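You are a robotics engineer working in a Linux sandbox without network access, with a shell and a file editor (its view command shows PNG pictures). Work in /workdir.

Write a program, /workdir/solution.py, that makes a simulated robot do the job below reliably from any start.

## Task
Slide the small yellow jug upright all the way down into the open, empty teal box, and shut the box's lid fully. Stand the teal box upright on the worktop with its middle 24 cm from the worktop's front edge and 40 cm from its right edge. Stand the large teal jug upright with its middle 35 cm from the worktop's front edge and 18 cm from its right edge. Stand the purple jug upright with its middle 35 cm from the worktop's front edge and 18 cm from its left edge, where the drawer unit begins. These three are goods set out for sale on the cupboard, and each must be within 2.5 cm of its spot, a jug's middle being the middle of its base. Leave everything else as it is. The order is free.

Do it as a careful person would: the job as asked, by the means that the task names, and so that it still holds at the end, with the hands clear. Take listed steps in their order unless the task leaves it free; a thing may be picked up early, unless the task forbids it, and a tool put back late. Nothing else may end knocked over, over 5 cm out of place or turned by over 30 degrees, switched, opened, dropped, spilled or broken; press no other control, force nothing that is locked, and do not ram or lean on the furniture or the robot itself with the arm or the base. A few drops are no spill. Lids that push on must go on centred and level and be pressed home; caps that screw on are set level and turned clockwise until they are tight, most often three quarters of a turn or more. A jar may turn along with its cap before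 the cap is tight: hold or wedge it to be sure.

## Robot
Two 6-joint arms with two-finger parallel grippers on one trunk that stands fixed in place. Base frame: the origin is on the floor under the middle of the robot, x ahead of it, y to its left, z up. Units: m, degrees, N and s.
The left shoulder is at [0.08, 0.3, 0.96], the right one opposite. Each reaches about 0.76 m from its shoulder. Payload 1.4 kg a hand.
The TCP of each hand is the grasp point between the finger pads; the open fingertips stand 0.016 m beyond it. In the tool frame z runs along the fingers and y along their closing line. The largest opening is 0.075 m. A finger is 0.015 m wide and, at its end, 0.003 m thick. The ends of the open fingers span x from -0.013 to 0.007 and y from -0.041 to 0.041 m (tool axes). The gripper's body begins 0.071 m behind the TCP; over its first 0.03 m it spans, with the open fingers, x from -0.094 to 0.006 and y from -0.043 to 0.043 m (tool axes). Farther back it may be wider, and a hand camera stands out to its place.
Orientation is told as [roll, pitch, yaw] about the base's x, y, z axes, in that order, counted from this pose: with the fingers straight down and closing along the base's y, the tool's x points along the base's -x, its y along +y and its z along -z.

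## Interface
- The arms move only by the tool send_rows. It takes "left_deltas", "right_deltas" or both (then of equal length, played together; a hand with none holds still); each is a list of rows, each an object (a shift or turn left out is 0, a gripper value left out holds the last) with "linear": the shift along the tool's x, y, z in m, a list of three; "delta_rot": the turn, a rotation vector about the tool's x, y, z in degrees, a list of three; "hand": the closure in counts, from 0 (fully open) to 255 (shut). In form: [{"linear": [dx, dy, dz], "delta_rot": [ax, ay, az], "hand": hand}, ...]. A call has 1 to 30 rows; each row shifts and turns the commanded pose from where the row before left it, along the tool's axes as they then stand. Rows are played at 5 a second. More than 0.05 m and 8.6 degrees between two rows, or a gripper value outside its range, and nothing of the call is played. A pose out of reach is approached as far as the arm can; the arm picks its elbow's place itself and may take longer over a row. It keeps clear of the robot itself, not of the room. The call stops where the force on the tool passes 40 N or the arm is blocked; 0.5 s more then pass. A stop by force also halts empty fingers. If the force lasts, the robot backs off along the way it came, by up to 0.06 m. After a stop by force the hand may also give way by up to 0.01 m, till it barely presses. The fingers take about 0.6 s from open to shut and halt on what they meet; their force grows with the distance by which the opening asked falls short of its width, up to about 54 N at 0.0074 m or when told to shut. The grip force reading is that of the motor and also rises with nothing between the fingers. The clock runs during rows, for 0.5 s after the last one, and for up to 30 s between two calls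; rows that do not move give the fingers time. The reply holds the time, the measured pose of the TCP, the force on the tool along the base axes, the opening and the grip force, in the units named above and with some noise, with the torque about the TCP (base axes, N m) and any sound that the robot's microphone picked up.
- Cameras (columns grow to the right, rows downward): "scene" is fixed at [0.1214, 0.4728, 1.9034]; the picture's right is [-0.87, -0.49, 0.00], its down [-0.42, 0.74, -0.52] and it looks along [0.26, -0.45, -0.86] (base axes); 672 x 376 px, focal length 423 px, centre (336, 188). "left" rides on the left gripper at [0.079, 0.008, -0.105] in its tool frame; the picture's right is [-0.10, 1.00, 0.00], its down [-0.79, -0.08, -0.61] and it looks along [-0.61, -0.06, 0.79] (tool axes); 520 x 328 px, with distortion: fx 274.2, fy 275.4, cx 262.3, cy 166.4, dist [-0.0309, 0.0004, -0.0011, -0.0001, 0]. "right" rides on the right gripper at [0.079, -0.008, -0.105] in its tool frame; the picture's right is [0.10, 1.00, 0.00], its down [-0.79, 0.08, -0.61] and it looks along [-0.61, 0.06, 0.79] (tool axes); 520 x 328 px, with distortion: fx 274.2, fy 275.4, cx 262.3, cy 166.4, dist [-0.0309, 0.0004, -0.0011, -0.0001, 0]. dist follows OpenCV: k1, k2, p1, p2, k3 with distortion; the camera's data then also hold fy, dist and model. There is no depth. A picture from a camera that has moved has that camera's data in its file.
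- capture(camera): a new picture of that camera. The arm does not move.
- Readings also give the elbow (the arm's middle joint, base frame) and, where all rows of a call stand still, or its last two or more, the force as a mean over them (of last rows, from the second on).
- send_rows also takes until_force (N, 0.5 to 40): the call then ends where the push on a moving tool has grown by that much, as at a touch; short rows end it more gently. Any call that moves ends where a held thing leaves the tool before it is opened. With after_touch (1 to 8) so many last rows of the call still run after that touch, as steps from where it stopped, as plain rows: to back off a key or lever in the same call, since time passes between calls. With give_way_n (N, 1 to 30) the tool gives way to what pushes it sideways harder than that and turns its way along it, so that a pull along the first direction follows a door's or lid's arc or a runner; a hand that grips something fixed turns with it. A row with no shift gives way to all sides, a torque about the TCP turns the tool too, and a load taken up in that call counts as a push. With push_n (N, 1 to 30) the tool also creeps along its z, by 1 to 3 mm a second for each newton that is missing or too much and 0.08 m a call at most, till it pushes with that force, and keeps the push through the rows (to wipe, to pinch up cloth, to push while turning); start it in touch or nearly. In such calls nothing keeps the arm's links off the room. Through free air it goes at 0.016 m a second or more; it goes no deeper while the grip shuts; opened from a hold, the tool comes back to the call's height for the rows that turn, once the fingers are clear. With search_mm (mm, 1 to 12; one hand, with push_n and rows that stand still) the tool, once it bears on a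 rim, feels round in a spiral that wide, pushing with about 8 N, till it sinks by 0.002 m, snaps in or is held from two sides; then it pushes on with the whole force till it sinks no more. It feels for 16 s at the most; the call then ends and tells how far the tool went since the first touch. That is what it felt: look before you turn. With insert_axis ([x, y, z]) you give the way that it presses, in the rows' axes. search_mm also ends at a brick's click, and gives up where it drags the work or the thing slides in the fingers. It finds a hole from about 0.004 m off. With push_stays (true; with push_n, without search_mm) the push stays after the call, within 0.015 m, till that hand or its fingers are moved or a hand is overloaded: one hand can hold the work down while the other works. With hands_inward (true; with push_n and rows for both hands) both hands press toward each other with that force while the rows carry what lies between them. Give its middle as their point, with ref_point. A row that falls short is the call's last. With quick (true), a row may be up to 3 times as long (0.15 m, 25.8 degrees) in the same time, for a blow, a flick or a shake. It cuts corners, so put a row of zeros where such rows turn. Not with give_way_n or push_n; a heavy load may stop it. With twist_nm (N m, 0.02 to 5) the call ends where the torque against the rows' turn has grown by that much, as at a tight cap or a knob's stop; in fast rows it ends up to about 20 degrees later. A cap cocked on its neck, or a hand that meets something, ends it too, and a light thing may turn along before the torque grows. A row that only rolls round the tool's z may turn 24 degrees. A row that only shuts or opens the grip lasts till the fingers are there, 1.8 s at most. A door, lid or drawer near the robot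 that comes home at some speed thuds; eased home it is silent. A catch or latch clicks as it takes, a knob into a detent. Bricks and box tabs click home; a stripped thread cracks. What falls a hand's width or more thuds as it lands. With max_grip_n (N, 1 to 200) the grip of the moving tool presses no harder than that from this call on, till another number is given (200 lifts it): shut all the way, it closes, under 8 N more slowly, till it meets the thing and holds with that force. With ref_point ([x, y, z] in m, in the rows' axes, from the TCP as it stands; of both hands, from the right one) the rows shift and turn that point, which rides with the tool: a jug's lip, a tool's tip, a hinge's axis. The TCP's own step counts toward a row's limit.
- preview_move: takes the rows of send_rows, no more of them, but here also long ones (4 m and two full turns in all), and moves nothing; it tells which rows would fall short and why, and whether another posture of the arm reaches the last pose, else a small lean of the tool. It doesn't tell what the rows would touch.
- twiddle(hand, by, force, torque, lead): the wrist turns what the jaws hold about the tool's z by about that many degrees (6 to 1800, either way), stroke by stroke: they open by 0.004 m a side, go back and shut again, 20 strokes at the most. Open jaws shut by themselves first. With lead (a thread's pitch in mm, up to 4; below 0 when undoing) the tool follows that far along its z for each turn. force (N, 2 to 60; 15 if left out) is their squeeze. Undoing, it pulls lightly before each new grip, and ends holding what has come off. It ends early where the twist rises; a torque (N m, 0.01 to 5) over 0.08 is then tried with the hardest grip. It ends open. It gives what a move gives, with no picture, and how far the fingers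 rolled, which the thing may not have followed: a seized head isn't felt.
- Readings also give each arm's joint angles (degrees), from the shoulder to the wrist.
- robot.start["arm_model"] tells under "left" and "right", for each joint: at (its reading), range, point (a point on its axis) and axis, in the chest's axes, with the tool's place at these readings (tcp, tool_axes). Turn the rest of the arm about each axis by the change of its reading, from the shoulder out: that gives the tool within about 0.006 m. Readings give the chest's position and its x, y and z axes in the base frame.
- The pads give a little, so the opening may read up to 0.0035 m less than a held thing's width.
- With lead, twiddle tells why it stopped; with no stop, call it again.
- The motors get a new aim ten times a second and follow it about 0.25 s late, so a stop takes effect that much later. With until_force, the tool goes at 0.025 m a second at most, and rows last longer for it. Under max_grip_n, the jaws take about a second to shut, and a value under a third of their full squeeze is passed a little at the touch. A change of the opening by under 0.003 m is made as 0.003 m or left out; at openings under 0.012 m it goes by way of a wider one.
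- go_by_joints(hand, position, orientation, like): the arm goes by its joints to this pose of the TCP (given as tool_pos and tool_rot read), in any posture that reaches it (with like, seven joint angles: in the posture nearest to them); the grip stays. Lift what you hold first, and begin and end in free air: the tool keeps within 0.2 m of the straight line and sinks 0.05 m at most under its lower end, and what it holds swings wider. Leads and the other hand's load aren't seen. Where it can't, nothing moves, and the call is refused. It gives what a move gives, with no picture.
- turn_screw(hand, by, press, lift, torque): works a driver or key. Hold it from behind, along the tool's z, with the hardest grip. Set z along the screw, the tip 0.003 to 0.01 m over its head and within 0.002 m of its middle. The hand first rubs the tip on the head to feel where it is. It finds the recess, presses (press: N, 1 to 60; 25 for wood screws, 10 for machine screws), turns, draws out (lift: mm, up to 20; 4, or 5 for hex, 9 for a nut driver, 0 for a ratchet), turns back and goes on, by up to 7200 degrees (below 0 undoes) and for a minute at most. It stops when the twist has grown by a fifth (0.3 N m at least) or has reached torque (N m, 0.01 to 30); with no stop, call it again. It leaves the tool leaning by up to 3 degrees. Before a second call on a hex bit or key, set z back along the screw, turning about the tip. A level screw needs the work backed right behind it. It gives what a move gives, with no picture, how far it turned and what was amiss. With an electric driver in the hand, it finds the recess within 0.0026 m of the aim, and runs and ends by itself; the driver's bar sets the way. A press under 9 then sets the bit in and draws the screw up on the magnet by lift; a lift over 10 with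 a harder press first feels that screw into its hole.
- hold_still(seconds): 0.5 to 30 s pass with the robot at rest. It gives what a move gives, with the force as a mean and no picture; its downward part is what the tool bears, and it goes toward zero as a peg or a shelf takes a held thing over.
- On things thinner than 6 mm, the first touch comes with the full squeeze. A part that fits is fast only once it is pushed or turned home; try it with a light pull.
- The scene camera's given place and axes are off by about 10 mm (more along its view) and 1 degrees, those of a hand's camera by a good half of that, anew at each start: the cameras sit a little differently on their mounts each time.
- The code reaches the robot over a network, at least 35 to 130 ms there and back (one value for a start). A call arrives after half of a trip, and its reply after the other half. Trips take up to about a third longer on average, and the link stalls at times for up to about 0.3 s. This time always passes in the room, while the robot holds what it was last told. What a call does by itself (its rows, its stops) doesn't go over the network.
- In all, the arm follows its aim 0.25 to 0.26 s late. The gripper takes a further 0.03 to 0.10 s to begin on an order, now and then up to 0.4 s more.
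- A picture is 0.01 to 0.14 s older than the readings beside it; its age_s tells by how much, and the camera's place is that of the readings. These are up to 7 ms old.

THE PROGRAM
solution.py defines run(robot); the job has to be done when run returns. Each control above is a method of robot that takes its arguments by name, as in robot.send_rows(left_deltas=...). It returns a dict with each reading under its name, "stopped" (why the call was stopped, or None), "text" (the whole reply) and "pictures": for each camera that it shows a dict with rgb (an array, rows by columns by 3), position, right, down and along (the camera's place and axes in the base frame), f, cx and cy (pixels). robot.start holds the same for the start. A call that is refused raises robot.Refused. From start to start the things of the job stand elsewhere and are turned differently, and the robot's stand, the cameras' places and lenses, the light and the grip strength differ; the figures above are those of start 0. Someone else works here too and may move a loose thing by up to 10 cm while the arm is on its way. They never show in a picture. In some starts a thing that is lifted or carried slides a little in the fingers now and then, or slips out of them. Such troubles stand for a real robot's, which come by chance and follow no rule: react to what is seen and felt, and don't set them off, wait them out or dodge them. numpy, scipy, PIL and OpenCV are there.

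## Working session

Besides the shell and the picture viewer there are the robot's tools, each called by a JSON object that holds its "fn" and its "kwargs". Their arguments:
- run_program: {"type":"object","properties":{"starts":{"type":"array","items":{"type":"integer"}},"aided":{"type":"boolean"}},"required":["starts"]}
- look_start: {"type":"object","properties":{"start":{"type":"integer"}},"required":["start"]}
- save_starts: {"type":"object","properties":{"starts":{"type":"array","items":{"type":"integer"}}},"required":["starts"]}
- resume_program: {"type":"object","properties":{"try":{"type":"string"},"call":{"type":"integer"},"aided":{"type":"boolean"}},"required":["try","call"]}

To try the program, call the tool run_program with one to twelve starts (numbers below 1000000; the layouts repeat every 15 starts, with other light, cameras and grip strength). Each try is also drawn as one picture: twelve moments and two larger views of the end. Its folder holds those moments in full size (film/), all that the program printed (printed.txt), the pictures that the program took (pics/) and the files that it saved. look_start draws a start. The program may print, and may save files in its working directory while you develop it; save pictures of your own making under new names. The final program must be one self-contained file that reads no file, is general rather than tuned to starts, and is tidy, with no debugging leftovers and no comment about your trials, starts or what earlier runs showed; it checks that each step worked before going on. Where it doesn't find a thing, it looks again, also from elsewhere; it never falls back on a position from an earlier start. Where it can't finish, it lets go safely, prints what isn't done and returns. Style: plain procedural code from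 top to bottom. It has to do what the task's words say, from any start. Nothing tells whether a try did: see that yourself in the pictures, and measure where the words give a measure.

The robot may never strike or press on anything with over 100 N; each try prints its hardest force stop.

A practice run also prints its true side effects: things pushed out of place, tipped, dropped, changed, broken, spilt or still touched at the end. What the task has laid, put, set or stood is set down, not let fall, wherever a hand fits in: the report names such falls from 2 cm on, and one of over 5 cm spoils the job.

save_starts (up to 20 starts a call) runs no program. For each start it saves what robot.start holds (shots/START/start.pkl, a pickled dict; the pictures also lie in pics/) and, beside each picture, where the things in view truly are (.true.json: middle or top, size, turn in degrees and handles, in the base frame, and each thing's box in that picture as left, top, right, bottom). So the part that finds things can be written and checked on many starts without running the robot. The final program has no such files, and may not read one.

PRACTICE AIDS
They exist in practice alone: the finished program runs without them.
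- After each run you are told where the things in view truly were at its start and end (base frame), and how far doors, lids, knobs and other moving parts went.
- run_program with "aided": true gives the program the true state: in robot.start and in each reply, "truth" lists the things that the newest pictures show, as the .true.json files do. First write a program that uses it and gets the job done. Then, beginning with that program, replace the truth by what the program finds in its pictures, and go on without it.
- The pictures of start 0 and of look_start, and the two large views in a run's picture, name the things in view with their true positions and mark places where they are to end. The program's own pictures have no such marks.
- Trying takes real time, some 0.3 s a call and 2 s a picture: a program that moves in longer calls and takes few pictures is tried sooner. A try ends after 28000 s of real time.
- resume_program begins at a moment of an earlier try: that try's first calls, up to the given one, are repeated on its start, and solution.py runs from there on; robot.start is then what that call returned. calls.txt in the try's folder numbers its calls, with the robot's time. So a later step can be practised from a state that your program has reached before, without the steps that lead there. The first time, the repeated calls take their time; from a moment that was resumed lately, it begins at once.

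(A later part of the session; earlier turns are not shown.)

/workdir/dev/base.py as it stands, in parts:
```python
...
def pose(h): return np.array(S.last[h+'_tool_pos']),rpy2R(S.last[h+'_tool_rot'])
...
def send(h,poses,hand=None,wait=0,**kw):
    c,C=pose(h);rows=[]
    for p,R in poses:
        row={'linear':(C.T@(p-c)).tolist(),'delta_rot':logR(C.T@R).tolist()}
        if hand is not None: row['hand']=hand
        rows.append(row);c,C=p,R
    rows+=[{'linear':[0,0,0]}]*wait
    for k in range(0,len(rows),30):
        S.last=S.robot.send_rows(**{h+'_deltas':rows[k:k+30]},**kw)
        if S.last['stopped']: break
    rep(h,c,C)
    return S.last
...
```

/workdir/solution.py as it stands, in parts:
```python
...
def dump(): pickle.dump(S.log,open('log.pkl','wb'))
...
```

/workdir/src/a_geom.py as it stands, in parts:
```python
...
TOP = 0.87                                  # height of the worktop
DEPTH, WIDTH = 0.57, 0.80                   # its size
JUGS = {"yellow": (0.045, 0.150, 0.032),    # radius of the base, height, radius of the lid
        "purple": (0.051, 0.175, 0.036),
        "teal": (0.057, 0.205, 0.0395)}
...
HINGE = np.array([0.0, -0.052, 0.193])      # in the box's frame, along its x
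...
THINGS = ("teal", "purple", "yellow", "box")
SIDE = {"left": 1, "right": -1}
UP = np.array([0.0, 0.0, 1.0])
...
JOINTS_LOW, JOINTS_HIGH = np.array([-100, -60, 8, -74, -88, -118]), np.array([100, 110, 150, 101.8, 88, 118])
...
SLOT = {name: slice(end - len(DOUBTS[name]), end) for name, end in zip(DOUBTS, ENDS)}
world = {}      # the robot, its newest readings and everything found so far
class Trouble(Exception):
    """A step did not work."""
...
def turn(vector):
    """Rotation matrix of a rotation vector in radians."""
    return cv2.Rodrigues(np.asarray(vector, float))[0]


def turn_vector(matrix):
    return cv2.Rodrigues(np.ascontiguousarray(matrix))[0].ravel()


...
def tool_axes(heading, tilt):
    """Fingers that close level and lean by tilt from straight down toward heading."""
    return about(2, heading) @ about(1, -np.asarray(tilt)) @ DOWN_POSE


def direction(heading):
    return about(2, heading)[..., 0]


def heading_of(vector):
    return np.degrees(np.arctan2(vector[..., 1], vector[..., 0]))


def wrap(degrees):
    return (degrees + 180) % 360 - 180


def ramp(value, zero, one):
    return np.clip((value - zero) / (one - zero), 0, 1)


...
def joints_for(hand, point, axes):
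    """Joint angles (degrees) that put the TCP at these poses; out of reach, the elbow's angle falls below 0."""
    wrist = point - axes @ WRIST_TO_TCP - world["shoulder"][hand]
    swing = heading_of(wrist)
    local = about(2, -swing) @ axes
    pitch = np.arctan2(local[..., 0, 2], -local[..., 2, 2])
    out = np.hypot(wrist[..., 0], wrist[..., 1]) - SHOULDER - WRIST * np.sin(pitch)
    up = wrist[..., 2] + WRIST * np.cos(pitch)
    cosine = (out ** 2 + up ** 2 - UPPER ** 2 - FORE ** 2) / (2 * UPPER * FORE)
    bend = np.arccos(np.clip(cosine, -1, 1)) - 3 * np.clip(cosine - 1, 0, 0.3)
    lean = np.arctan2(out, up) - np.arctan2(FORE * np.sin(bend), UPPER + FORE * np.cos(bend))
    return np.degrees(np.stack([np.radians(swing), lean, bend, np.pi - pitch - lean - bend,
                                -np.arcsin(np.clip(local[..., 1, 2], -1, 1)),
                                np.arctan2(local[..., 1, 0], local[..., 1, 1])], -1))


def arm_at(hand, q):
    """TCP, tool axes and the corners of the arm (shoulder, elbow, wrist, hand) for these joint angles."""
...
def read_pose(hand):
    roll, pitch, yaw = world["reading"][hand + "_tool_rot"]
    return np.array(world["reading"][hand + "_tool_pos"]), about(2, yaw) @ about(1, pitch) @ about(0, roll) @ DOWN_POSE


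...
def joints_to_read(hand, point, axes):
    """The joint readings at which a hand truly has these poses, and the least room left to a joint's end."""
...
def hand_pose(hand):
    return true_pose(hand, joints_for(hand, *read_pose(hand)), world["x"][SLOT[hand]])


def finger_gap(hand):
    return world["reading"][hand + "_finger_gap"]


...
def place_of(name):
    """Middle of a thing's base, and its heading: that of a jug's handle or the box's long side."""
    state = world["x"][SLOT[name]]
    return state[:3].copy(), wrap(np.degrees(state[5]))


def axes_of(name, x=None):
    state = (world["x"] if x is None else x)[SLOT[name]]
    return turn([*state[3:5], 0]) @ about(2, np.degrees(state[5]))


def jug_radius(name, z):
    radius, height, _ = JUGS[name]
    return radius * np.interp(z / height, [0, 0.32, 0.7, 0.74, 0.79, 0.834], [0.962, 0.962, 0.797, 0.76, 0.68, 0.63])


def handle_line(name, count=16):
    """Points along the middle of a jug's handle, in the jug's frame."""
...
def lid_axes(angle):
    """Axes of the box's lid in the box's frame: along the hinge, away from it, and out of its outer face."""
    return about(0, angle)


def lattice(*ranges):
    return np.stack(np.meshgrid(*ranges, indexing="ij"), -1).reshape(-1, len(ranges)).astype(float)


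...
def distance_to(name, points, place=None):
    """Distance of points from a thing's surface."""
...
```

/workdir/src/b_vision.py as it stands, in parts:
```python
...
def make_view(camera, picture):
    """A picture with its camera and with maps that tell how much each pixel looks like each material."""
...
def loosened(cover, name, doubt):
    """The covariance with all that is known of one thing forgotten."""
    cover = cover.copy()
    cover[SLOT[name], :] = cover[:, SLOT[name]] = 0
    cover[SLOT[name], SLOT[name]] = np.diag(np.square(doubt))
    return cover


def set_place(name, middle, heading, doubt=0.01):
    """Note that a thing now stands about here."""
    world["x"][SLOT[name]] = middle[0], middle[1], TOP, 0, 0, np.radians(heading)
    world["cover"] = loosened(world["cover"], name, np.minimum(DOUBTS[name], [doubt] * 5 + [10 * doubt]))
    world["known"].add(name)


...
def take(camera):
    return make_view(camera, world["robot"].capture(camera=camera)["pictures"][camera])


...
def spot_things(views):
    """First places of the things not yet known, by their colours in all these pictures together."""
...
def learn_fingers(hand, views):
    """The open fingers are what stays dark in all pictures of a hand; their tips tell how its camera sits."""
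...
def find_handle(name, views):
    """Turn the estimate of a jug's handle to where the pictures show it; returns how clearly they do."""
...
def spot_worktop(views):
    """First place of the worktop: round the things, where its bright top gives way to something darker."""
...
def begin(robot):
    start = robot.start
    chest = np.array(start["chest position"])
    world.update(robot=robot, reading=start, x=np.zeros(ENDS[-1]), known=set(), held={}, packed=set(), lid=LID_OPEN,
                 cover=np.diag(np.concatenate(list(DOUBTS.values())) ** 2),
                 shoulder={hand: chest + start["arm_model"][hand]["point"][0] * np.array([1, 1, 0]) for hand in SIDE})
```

View /workdir/z.png

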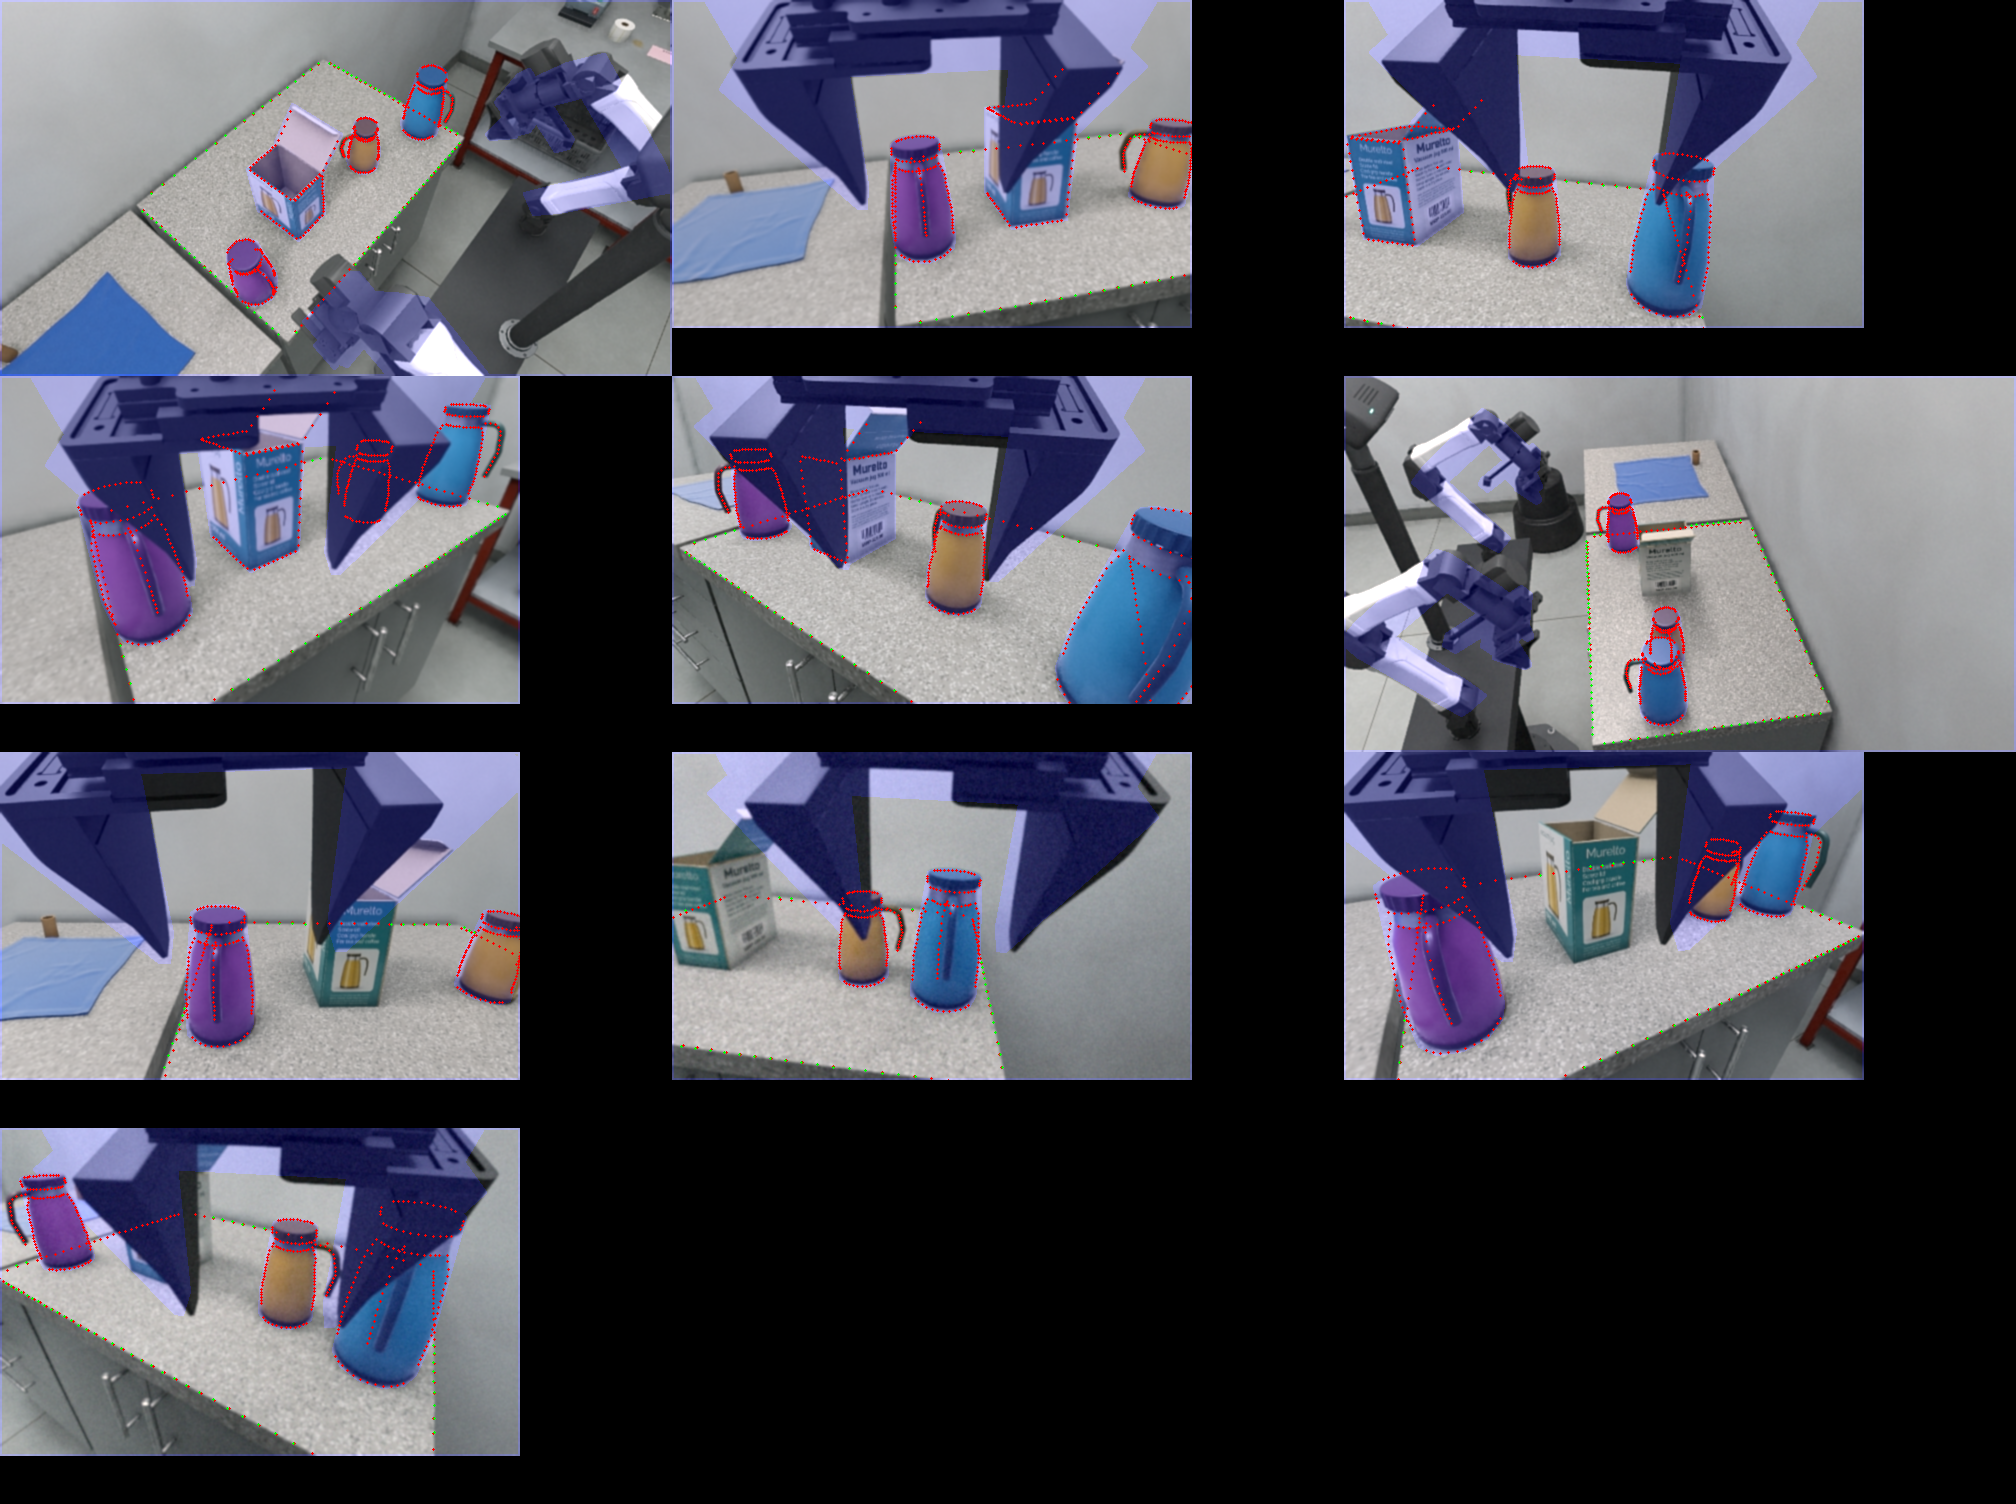

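```bash
cd /workdir; cat > src/c_motion.py <<'E'
# ---------------------------------------------------------------- planning
# A pose is (x, y, z, heading, tilt) of the TCP as it truly is; a path is a list of poses joined by straight lines.
POSE_SCALE = np.array([1, 1, 1, 0.003, 0.003])     # a degree counts as so many metres


def pose_of(point, heading, tilt):
    return np.array([*point, heading, tilt], float)


def pose_now(hand):
    point, axes = hand_pose(hand)
    heading = heading_of(np.cross(axes[:, 1], UP))
    return pose_of(point, heading, np.degrees(np.arctan2(axes[:, 2] @ direction(heading), -axes[2, 2])))


def shifted(pose, up=0.0, ahead=0.0, along=0.0):
    """A pose moved up, ahead (level) and along the fingers."""
    return pose + np.r_[up * UP + ahead * direction(pose[3]) + along * tool_axes(*pose[3:])[:, 2], 0, 0]


def arm_balls(hand, q, gap):
    """Balls (centres, radii) that fill the fingers (the first eight), the gripper, its camera and the forearm."""
    finger = np.array([[0, 0.002, 0.01, 0.008], [-0.002, 0.004, -0.012, 0.01], [-0.008, 0.008, -0.035, 0.014],
                       [-0.014, 0.012, -0.06, 0.02]]) + [0, gap / 2, 0, 0]
    balls = np.vstack([finger, finger * [1, -1, 1, 1],
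                       [[-0.022, 0.028, -0.095, 0.03], [-0.022, -0.028, -0.095, 0.03], [-0.06, 0, -0.1, 0.042],
                        [-0.044, 0, -0.16, 0.045], [0.04, 0, -0.105, 0.014], [0.079, 0, -0.105, 0.02]]])
    point, axes, corners = arm_at(hand, q + np.degrees(world["x"][SLOT[hand]][:6]))
    forearm = corners[..., 1:2, :] + np.array([[0.4], [0.7], [1.0]]) * (corners[..., 2:3, :] - corners[..., 1:2, :])
    centres = np.concatenate([point[..., None, :] + balls[:, :3] @ np.swapaxes(axes, -1, -2), forearm], -2)
    return centres + world["x"][SLOT[hand]][12:15], np.r_[balls[:, 3], 0.04, 0.04, 0.045]


def thing_balls(name):
    """Balls (centres, radii) that fill a thing, in its own frame."""
    if name == "box":
        walls = np.vstack([lattice([-0.058, 0.058], [-0.037, 0.037], [0.02, 0.1, 0.175]),
                           lattice([0], [-0.033, 0.033], [0.02, 0.1, 0.175]),
                           lattice([-0.058, 0.058], [0], [0.02, 0.1, 0.175])])
        lid = lattice([-0.062, 0, 0.062], [0.045, 0.092], [-0.002]) @ lid_axes(world["lid"]).T + HINGE
        return np.vstack([walls, lid]), np.r_[[0.021] * len(walls), [0.016] * len(lid)]
    z = JUGS[name][1] * np.array([0.06, 0.3, 0.6, 0.88])
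    return (np.vstack([np.outer(z, UP), handle_line(name, 5)[1:]]),
            np.r_[np.maximum(jug_radius(name, z), JUGS[name][2]) + 0.003, [0.008] * 4])


def leeway(hand, poses, touching=None, gap=None):
    """For each pose: the least distance of the arm and its load from everything else, and the joints' room."""
    axes = tool_axes(poses[..., 3], poses[..., 4])
    q, room = joints_to_read(hand, poses[..., :3], axes)
    centres, radii = arm_balls(hand, q, finger_gap(hand) if gap is None else gap)
    front = place_of("top")[0][0] if "top" in world["known"] else 0.3
    gaps = np.minimum.reduce([np.hypot(np.maximum(centres[..., 2] - TOP, 0), np.maximum(front - 0.02 - centres[..., 0], 0)),
                              front + DEPTH - centres[..., 0],
                              np.hypot(centres[..., 0] + 0.02, centres[..., 1]) - 0.09]) - radii
    load = [name for name, (holder, _, _) in world["held"].items() if holder == hand]
    for name in load:
        (_, offset, turned), (points, sizes) = world["held"][name], thing_balls(name)
        points = poses[..., None, :3] + (offset + points @ turned.T) @ np.swapaxes(axes, -1, -2)
        centres, radii = np.concatenate([centres, points], -2), np.r_[radii, sizes]
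        gaps = np.concatenate([gaps, np.ones(points.shape[:-1])], -1)
    for name in world["known"] - {"top", *load} - (world["packed"] if world["packed"] & {*load, touching} else set()) | (
            {touching} & world["known"]):
        distance = distance_to(name, centres) - radii
        if name == touching:
            distance[..., :8] = 1
        gaps = np.minimum(gaps, distance)
    other = OTHER[hand]
    for centre, radius in zip(*(part[[2, 6, 8, 9, 11, 13, 15, 16]] for part in
                                arm_balls(other, joints_for(other, *read_pose(other)), finger_gap(other)))):
        gaps = np.minimum(gaps, np.linalg.norm(centres - centre, axis=-1) - radii - radius - 0.025)
    return gaps.min(-1), room


def route(hand, goal, level=False):
    """The shortest path to a pose that keeps well clear of everything; a level path stays over the worktop."""
    start = pose_now(hand)
    ends, _ = leeway(hand, np.array([start, goal]))
    least = min(0.006, ends.min() - 0.003)
    spread = np.random.default_rng(0).random((3000, 5))
    if level:
        front, right, _ = place_of("top")[0]
        nodes = [front + 0.03, right + 0.06, goal[2], -80, goal[4]] + spread * [0.33, WIDTH - 0.12, 0, 160, 0]
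        for name, (holder, offset, _) in world["held"].items():
            nodes[:, :2] -= (tool_axes(nodes[:, 3], nodes[:, 4]) @ offset)[:, :2] * (holder == hand)
    else:
        nodes = [0.18, SIDE[hand] * 0.2 - 0.42, 0.98, -80, 10] + spread * [0.5, 0.84, 0.32, 160, 65]
        near = np.where(spread[:, :1] < 0.5, start, goal) + (spread[::-1] - [0.7, 0.5, 0.2, 0.5, 0.3]) * [0.2, 0.16, 0.16, 40, 30]
        nodes[::3] = near[::3]
    steps = np.linspace(0, 1, 17)[:, None]

    def costs(origin, targets):
        gaps, room = leeway(hand, origin + steps * (targets - origin)[:, None])
        length = np.linalg.norm((targets - origin) * POSE_SCALE, axis=1)
        tight = np.mean(ramp(gaps, 0.03, 0) ** 2, axis=1)
        blocked = (gaps.min(1) < least) | (room[:, 2:].min(1) < 0.5)
        return np.where(blocked, np.inf, 0.04 + length * (1 + 8 * tight)), tight

    cost, tight = costs(start, goal[None])
    if cost[0] < np.inf and tight[0] < 0.05 + 0.3 * ramp(ends.min(), 0.03, 0) ** 2:
        return [goal]
    gaps, room = leeway(hand, nodes)
    nodes = np.vstack([start, goal, nodes[(gaps > 0.012) & (room > 2)][:220]])
    remaining = 1.4 * np.linalg.norm((nodes - goal) * POSE_SCALE, axis=1)
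    best, parent, waiting = np.r_[0, np.full(len(nodes) - 1, np.inf)], {}, np.ones(len(nodes), bool)
    while True:
        ranks = np.where(waiting, best + remaining, np.inf)
        node = ranks.argmin()
        if ranks[node] == np.inf:
            return None
        if node == 1:
            break
        waiting[node] = False
        for target, cost in zip(np.nonzero(waiting)[0], best[node] + costs(nodes[node], nodes[waiting])[0]):
            if cost < best[target]:
                best[target], parent[target] = cost, node
    path = [1]
    while parent[path[0]]:
        path.insert(0, parent[path[0]])
    return list(nodes[path])


# ---------------------------------------------------------------- moving
def follow_loads():
    """Move the estimate of each held thing along with its hand."""
    for name, (hand, offset, turned) in world["held"].items():
        point, axes = hand_pose(hand)
        lean = np.cross(UP, axes @ turned[:, 2])
        world["x"][SLOT[name]] = *(point + axes @ offset), *lean[:2], np.radians(heading_of(axes @ turned[:, 0]))
        world["cover"] = loosened(world["cover"], name, [0.005, 0.005, 0.004, 0.04, 0.04, 0.04])


def note_hold(hand, name):
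    """Note how a thing sits in a hand."""
    point, axes = hand_pose(hand)
    world["held"][name] = hand, (place_of(name)[0] - point) @ axes, axes.T @ axes_of(name)


def play(hand, rows, **options):
    """Send rows; tells whether they all ran."""
    for first in range(0, len(rows), 30):
        world["reading"] = world["robot"].send_rows(**{hand + "_deltas": rows[first:first + 30]}, **options)
        follow_loads()
        if world["reading"]["stopped"] or any("out of reach" in key for key in world["reading"]):
            return False
    return True


def drive(hand, path, speed=0.15, **options):
    """Take a hand along a path, starting and ending gently; tells whether nothing stopped it."""
    path = np.array([pose_now(hand), *path])
    marks = np.r_[0, np.cumsum(np.linalg.norm(np.diff(path, axis=0) * POSE_SCALE, axis=1) + 1e-6)]
    count = int(np.ceil(marks[-1] / (0.2 * speed)))
    weights = np.minimum(1, np.minimum(np.arange(count + 2) + 1, count + 2 - np.arange(count + 2)) / 3) if count > 1 else [1]
    poses = np.stack([np.interp(np.cumsum(weights) / np.sum(weights) * marks[-1], marks, column) for column in path.T], 1)
    q = joints_to_read(hand, poses[:, :3], tool_axes(poses[:, 3], poses[:, 4]))[0]
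    rows, (point, axes) = [], read_pose(hand)
    for target, target_axes in zip(*arm_at(hand, np.clip(q, JOINTS_LOW, JOINTS_HIGH))[:2]):
        shift, spin = target - point, turn_vector(axes.T @ target_axes)
        parts = int(max(np.linalg.norm(shift) / 0.045, np.linalg.norm(spin) / 0.14)) + 1
        for _ in range(parts):
            rows.append({"linear": (shift @ axes / parts).tolist(), "delta_rot": np.degrees(spin / parts).tolist()})
            axes = axes @ turn(spin / parts)
        point = target
    return play(hand, rows, **options)


def settle(hand, goal, within=0.0015):
    """Make up for the soft joints, in free air, till the hand is at its goal."""
    for _ in range(3):
        if np.linalg.norm((pose_now(hand) - goal) * POSE_SCALE * [1, 1, 1, 0.3, 0.3]) < within or not drive(hand, [goal]):
            break


def go(hand, goal, speed=0.17, level=False, within=0.004):
    """Take a hand to a pose by a clear path."""
    path = route(hand, goal, level)
    if path is None:
        raise Trouble(f"there is no clear way for the {hand} hand")
    if not drive(hand, path, speed) and np.linalg.norm(pose_now(hand)[:3] - goal[:3]) > 0.015:
        raise Trouble(f"the {hand} hand was stopped on its way")
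    settle(hand, goal, within)


def set_fingers(hand, gap, force=200):
    """Open the fingers to this gap, or shut them (0) with at most this force; returns the gap they end at."""
    row = {"hand": int(round(255 * (1 - gap / 0.075)))}
    play(hand, [row] * (3 if gap else 6), max_grip_n=force)
    return finger_gap(hand)
E
python3 - <<'E'
s=open('/workdir/src/a_geom.py').read()
s=s.replace('SIDE = {"left": 1, "right": -1}','SIDE, OTHER = {"left": 1, "right": -1}, {"left": "right", "right": "left"}')
open('/workdir/src/a_geom.py','w').write(s)
E
cat > dev/t12.py <<'E'
from off import *
objs=start(0)
for p in ([0.24,0.3,1.0,0,12],[0.25,0.3,1.12,0,35],[0.24,0.2,1.08,-30,27],[0.25,0.22,1.09,-25,28],[0.24,0.08,1.13,0,35],[0.25,0.1,1.12,10,35],[0.2,0.45,1.1,0,35],[0.2,0.42,1.1,20,35],[0.2,0.3,1.12,0,35],[0.15,0.3,1.12,0,35],[0.12,0.45,1.1,0,35]):
    p=np.array(p);q,room=joints_to_read('left',p[:3],tool_axes(*p[3:]));print(p,q.round(),room.round(),leeway('left',p)[0])
for n,(m,h) in objs.items(): set_place(n,m,h)
t=time.time();print(route('left',np.array([0.5,0.135,1.048,0,55])),time.time()-t)
t=time.time();print(route('right',np.array([0.5,-0.2,1.05,20,50])),time.time()-t)
E
cd dev; python3 t12.py
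```

```text
[ 0.24  0.3   1.    0.   12.  ] [ -0. -21. 103.  87.  -0.  -0.] 15.0 0.1180574745322065
[ 0.25  0.3   1.12  0.   35.  ] [ -0. -30.  82.  93.  -0.  -0.] 9.0 0.1741780737343258
[  0.24   0.2    1.08 -30.    27.  ] [-29. -24.  88.  90.   0.   1.] 12.0 0.16673106189767867
[  0.25   0.22   1.09 -25.    28.  ] [-22. -24.  85.  91.   1.   2.] 11.0 0.17916154802964018
[ 0.24  0.08  1.13  0.   35.  ] [-61.  -1.  58. 105. -30. -56.] -3.0 0.046976427218946556
[ 0.25  0.1   1.12 10.   35.  ] [-58.  -2.  61. 106. -32. -64.] -4.0 0.05651945992690345
[ 0.2   0.45  1.1   0.   35.  ] [ 62. -21.  81. 101.  30.  57.] 0.0 0.19549520103451773
[ 0.2   0.42  1.1  20.   35.  ] [ 50. -32.  88.  92.  17.  25.] 9.0 0.15018349453008495
[ 0.2   0.3   1.12  0.   35.  ] [ -0. -38.  84.  99.  -0.  -0.] 3.0 0.17070060720136893
[ 0.15  0.3   1.12  0.   35.  ] [ -1. -46.  84. 107.  -0.  -0.] -5.0 0.171611985424806
[ 0.12  0.45  1.1   0.   35.  ] [ 90. -20.  79. 120.  35.  90.] -18.0 0.1989915275086535
[array([ 0.5026,  0.1446,  1.1223,  2.6133, 63.9705]), array([ 0.5  ,  0.135,  1.048,  0.   , 55.   ])] 6.925532817840576
[array([ 0.3977, -0.2577,  1.1586,  6.3684, 53.4616]), array([ 0.5 , -0.2 ,  1.05, 20.  , 50.  ])] 0.37546491622924805
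```

```bash
cd /workdir; cat > src/d_look.py <<'E'
# ---------------------------------------------------------------- looking round
def home(hand):
    return np.array([0.25, 0.3 * SIDE[hand], 1.12, 0, 35])


def look(camera, names=THINGS + ("top",)):
    return study(take(camera), names)


def survey():
    """Find the things and the worktop, and learn how the cameras and arms are off."""
    views = {hand: [] for hand in SIDE}
    for hand, side in SIDE.items():
        views[hand].append(make_view(hand, world["robot"].start["pictures"][hand]))
    for hand, side in SIDE.items():
        drive(hand, [np.array([0.24, 0.3 * side, 1.0, 0, 12]), np.array([0.24, 0.2 * side, 1.08, -30 * side, 27])], 0.2)
        views[hand].append(take(hand))
        drive(hand, [np.array([0.26, 0.17 * side, 1.15, -25 * side, 42])], 0.2)
        views[hand].append(take(hand))
        drive(hand, [home(hand)], 0.2)
        views[hand].append(take(hand))
        if not learn_fingers(hand, views[hand]):
            print(f"The {hand} fingertips were not made out.")
    views = [take("scene"), *(views[hand][k] for k in (3, 2, 1) for hand in SIDE)]
    spot_things(views)
    for view in views:
        study(view)
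    spot_worktop(views)
    for view in views:
        study(view, ["top"])
    for name in JUGS:
        find_handle(name, views)
    return views
E
cat > src/z_dev.py <<'E'
# ---- DEV ONLY
import pickle as _pk, time as _time, traceback as _tb
np.set_printoptions(precision=4,suppress=True,linewidth=250)
_log=[];_txt=open('log.txt','w')
def note(*a):
    _txt.write(' '.join(str(v) for v in a)+'\n');_txt.flush()
_N={'small vacuum jug':'yellow','medium vacuum jug':'purple','large vacuum jug':'teal','small jug box':'box'}
def _truth(tr):
    out={};d={o['name']:o for o in tr}
    for k,n in _N.items():
        if k in d:
            o=d[k];y=o['yaw'];c=np.array(o['centre'])
            if n!='box': c=c-0.0165*direction(y)
            else: y=wrap(y+180)
            out[n]=(np.array([c[0],c[1],o['foot_top_z'][0]]),y,o['tilt'])
    for k,n in (('small jug lid','ylid'),('medium jug lid','plid'),('large jug lid','tlid')):
        if k in d: out[n]=(np.array(d[k]['centre']),d[k]['yaw'],d[k]['tilt'])
    if 'small jug box lid' in d: out['lid']=d['small jug box lid']['now']
    return out
def est(): return ' '.join(f"{n[:2]}({place_of(n)[0][0]:.3f},{place_of(n)[0][1]:.3f},{place_of(n)[0][2]:.3f},{place_of(n)[1]:.0f})" for n in THINGS+('top',) if n in world['known'])
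def tru(): return ' '.join(f"lid={v}" if n=='lid' else f"{n[:2]}({v[0][0]:.3f},{v[0][1]:.3f},{v[0][2]:.3f},{v[1]:.0f},t{v[2]})" for n,v in world.get('truth',{}).items())
class _Spy:
    def __init__(s,r): s.r=r;s.start=r.start
    def capture(s,camera):
        r=s.r.capture(camera=camera)
        if 'truth' in r: world['truth']=_truth(r['truth'])
        snap={k:(v.copy() if hasattr(v,'copy') else v) for k,v in world.items() if k not in('robot','reading','views')}
        _log.append((camera,r,{k:v for k,v in world['reading'].items() if k not in('pictures','text')},snap));s.n=getattr(s,'n',0)+1
        return r
    def send_rows(s,**k):
        r=s.r.send_rows(**k);s.n=getattr(s,'n',0)+1;world['reading']=r
        for h in SIDE:
            if h+'_deltas' in k:
                extra=[a+': '+str(b) for a,b in r.items() if ' ' in a and 'joint angles' not in a and 'chest' not in a and 'joints allow' not in a and not a.startswith(OTHER[h])]
                note(f"  #{s.n} t{r['time']:.0f}",h[0],len(k[h+'_deltas']),pose_now(h).round(3),'F',r[h+'_contact_force'],'gap',r[h+'_finger_gap'],r[h+'_gripper_force'],r['stopped'] or '',*extra,{a:b for a,b in k.items() if 'deltas' not in a} or '')
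        return r
    def __getattr__(s,a):
        if a=='n': raise AttributeError
        s.n=getattr(s,'n',0)+1
        return getattr(s.r,a)
_study=study
def study(view,*a):
    v=_study(view,*a)
    note('LOOK',len(_log)-1,v['camera'],{k[:2]:(len(f['points']),round(float(f['share']),2)) for k,f in v['fits'].items()},est())
    if 'truth' in world: note('     true',tru())
    return v
_run=run
def run(robot):
    t=_time.time()
    try: _run(_Spy(robot))
    except Exception: note(_tb.format_exc());print(_tb.format_exc()[-600:])
    finally:
        _pk.dump(_log,open('log.pkl','wb'));note('real',_time.time()-t)
E
cat > build.sh <<'E'
#!/bin/bash
# build.sh [final | EXPERIMENT.py]
cd /workdir
{ for f in src/[a-y]_*.py; do cat $f; echo; echo; done; } | sed -e :a -e '/^\n*$/{$d;N;ba' -e '}' > solution.py
if [ "$1" != final ]; then echo >> solution.py; [ -n "$1" ] && cat $1 >> solution.py; cat src/z_dev.py >> solution.py; fi
python3 -c "import ast;ast.parse(open('solution.py').read())"; wc -l solution.py
E
chmod +x build.sh; mkdir -p exp; cat > exp/e1.py <<'E'
def handle_pose(name,tilt,level=0.76):
    middle,heading=place_of(name);R,H,_=JUGS[name]
    line=handle_line(name,50)[8:]
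    out=np.interp(level*H,line[::-1,2],line[::-1,0])
    return pose_of(middle+out*direction(heading)+level*H*UP,wrap(heading+180),tilt)
def run(robot):
    begin(robot);survey()
    for hand,name,tilt in (('right','teal',60),('left','purple',60)):
        g=handle_pose(name,tilt)
        go(hand,shifted(g,up=0.03,ahead=-0.08));v=look(hand);find_handle(name,[v])
        g=handle_pose(name,tilt)
        go(hand,shifted(g,along=-0.04));drive(hand,[g],0.05);settle(hand,g);look(hand)
        set_fingers(hand,0);note_hold(hand,name);look('scene')
        robot.hold_still(seconds=0.5)
        for up in (0.01,0.02,0.035):
            drive(hand,[shifted(g,up=up)],0.03);play(hand,[{}]*3);look('scene');look(hand)
        drive(hand,[shifted(g,up=0.035,ahead=0.03)],0.08);look('scene')
        drive(hand,[shifted(g,up=-0.01,ahead=0.03)],0.03,until_force=6);play(hand,[{}]*3);look('scene')
        set_fingers(hand,0.04);world['held'].clear();look('scene')
        drive(hand,[shifted(pose_now(hand),along=-0.06)],0.08);set_fingers(hand,0.075);go(hand,home(hand));look(hand)
E
./build.sh exp/e1.py
```

```text
1011 solution.py
```

{"fn": "run_program", "kwargs": {"starts": [2], "aided": true}}

```text
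start 2: the program ran to its end; ended at 88 s after 80 calls; force stops 0; side effects: display jug tipped; picture: runs/007_start2/film.png
truly, at the start (base frame, m): small vacuum jug middle [0.552, -0.159, 0.945], turned 60.0 degrees; small jug box middle [0.589, 0.091, 0.966], turned -180.0 degrees; small jug box lid middle [0.589, 0.003, 1.103], turned to 133.6 degrees (shut 0.0, open 170.0); large vacuum jug middle [0.474, -0.399, 0.972], turned -180.0 degrees; medium vacuum jug middle [0.495, 0.299, 0.957], turned -180.0 degrees; medium jug lid middle [0.511, 0.299, 1.04], turned 180.0 degrees; large jug lid middle [0.49, -0.399, 1.07], turned 180.0 degrees; small jug lid middle [0.544, -0.173, 1.015], turned 60.0 degrees; right store cupboard door middle [0.397, -0.249, 0.491], turned to 0.0 degrees (shut 0.0, open 108.0); left store cupboard door middle [0.397, 0.149, 0.491], turned to 0.0 degrees (shut 0.0, open 108.0)
truly, at the end (base frame, m): small vacuum jug middle [0.552, -0.159, 0.945], turned 60.0 degrees; small jug box middle [0.589, 0.091, 0.966], turned -180.0 degrees; store cupboard worktop top [0.648, -0.05, 0.87], turned -90.0 degrees; small jug box lid middle [0.589, 0.003, 1.103], turned to 133.6 degrees (shut 0.0, open 170.0); large vacuum jug middle [0.406, -0.393, 0.972], turned 171.0 degrees; medium vacuum jug middle [0.673, 0.277, 0.93], turned -78.0 degrees; large jug lid middle [0.422, -0.396, 1.07], turned 171.0 degrees; small jug lid middle [0.544, -0.173, 1.015], turned 60.0 degrees
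truly, parts that move: small jug box lid turns from 0 (shut) to 170 (open) degrees: 133.6 at the start, 133.6 to 133.6 on the way, 133.6 at the end; right store cupboard door turns from 0 (shut) to 108 (open) degrees: 0 at the start, 0 to 0 on the way, 0 at the end; left store cupboard door turns from 0 (shut) to 108 (open) degrees: 0 at the start, 0 to 0 on the way, 0 at the end
```

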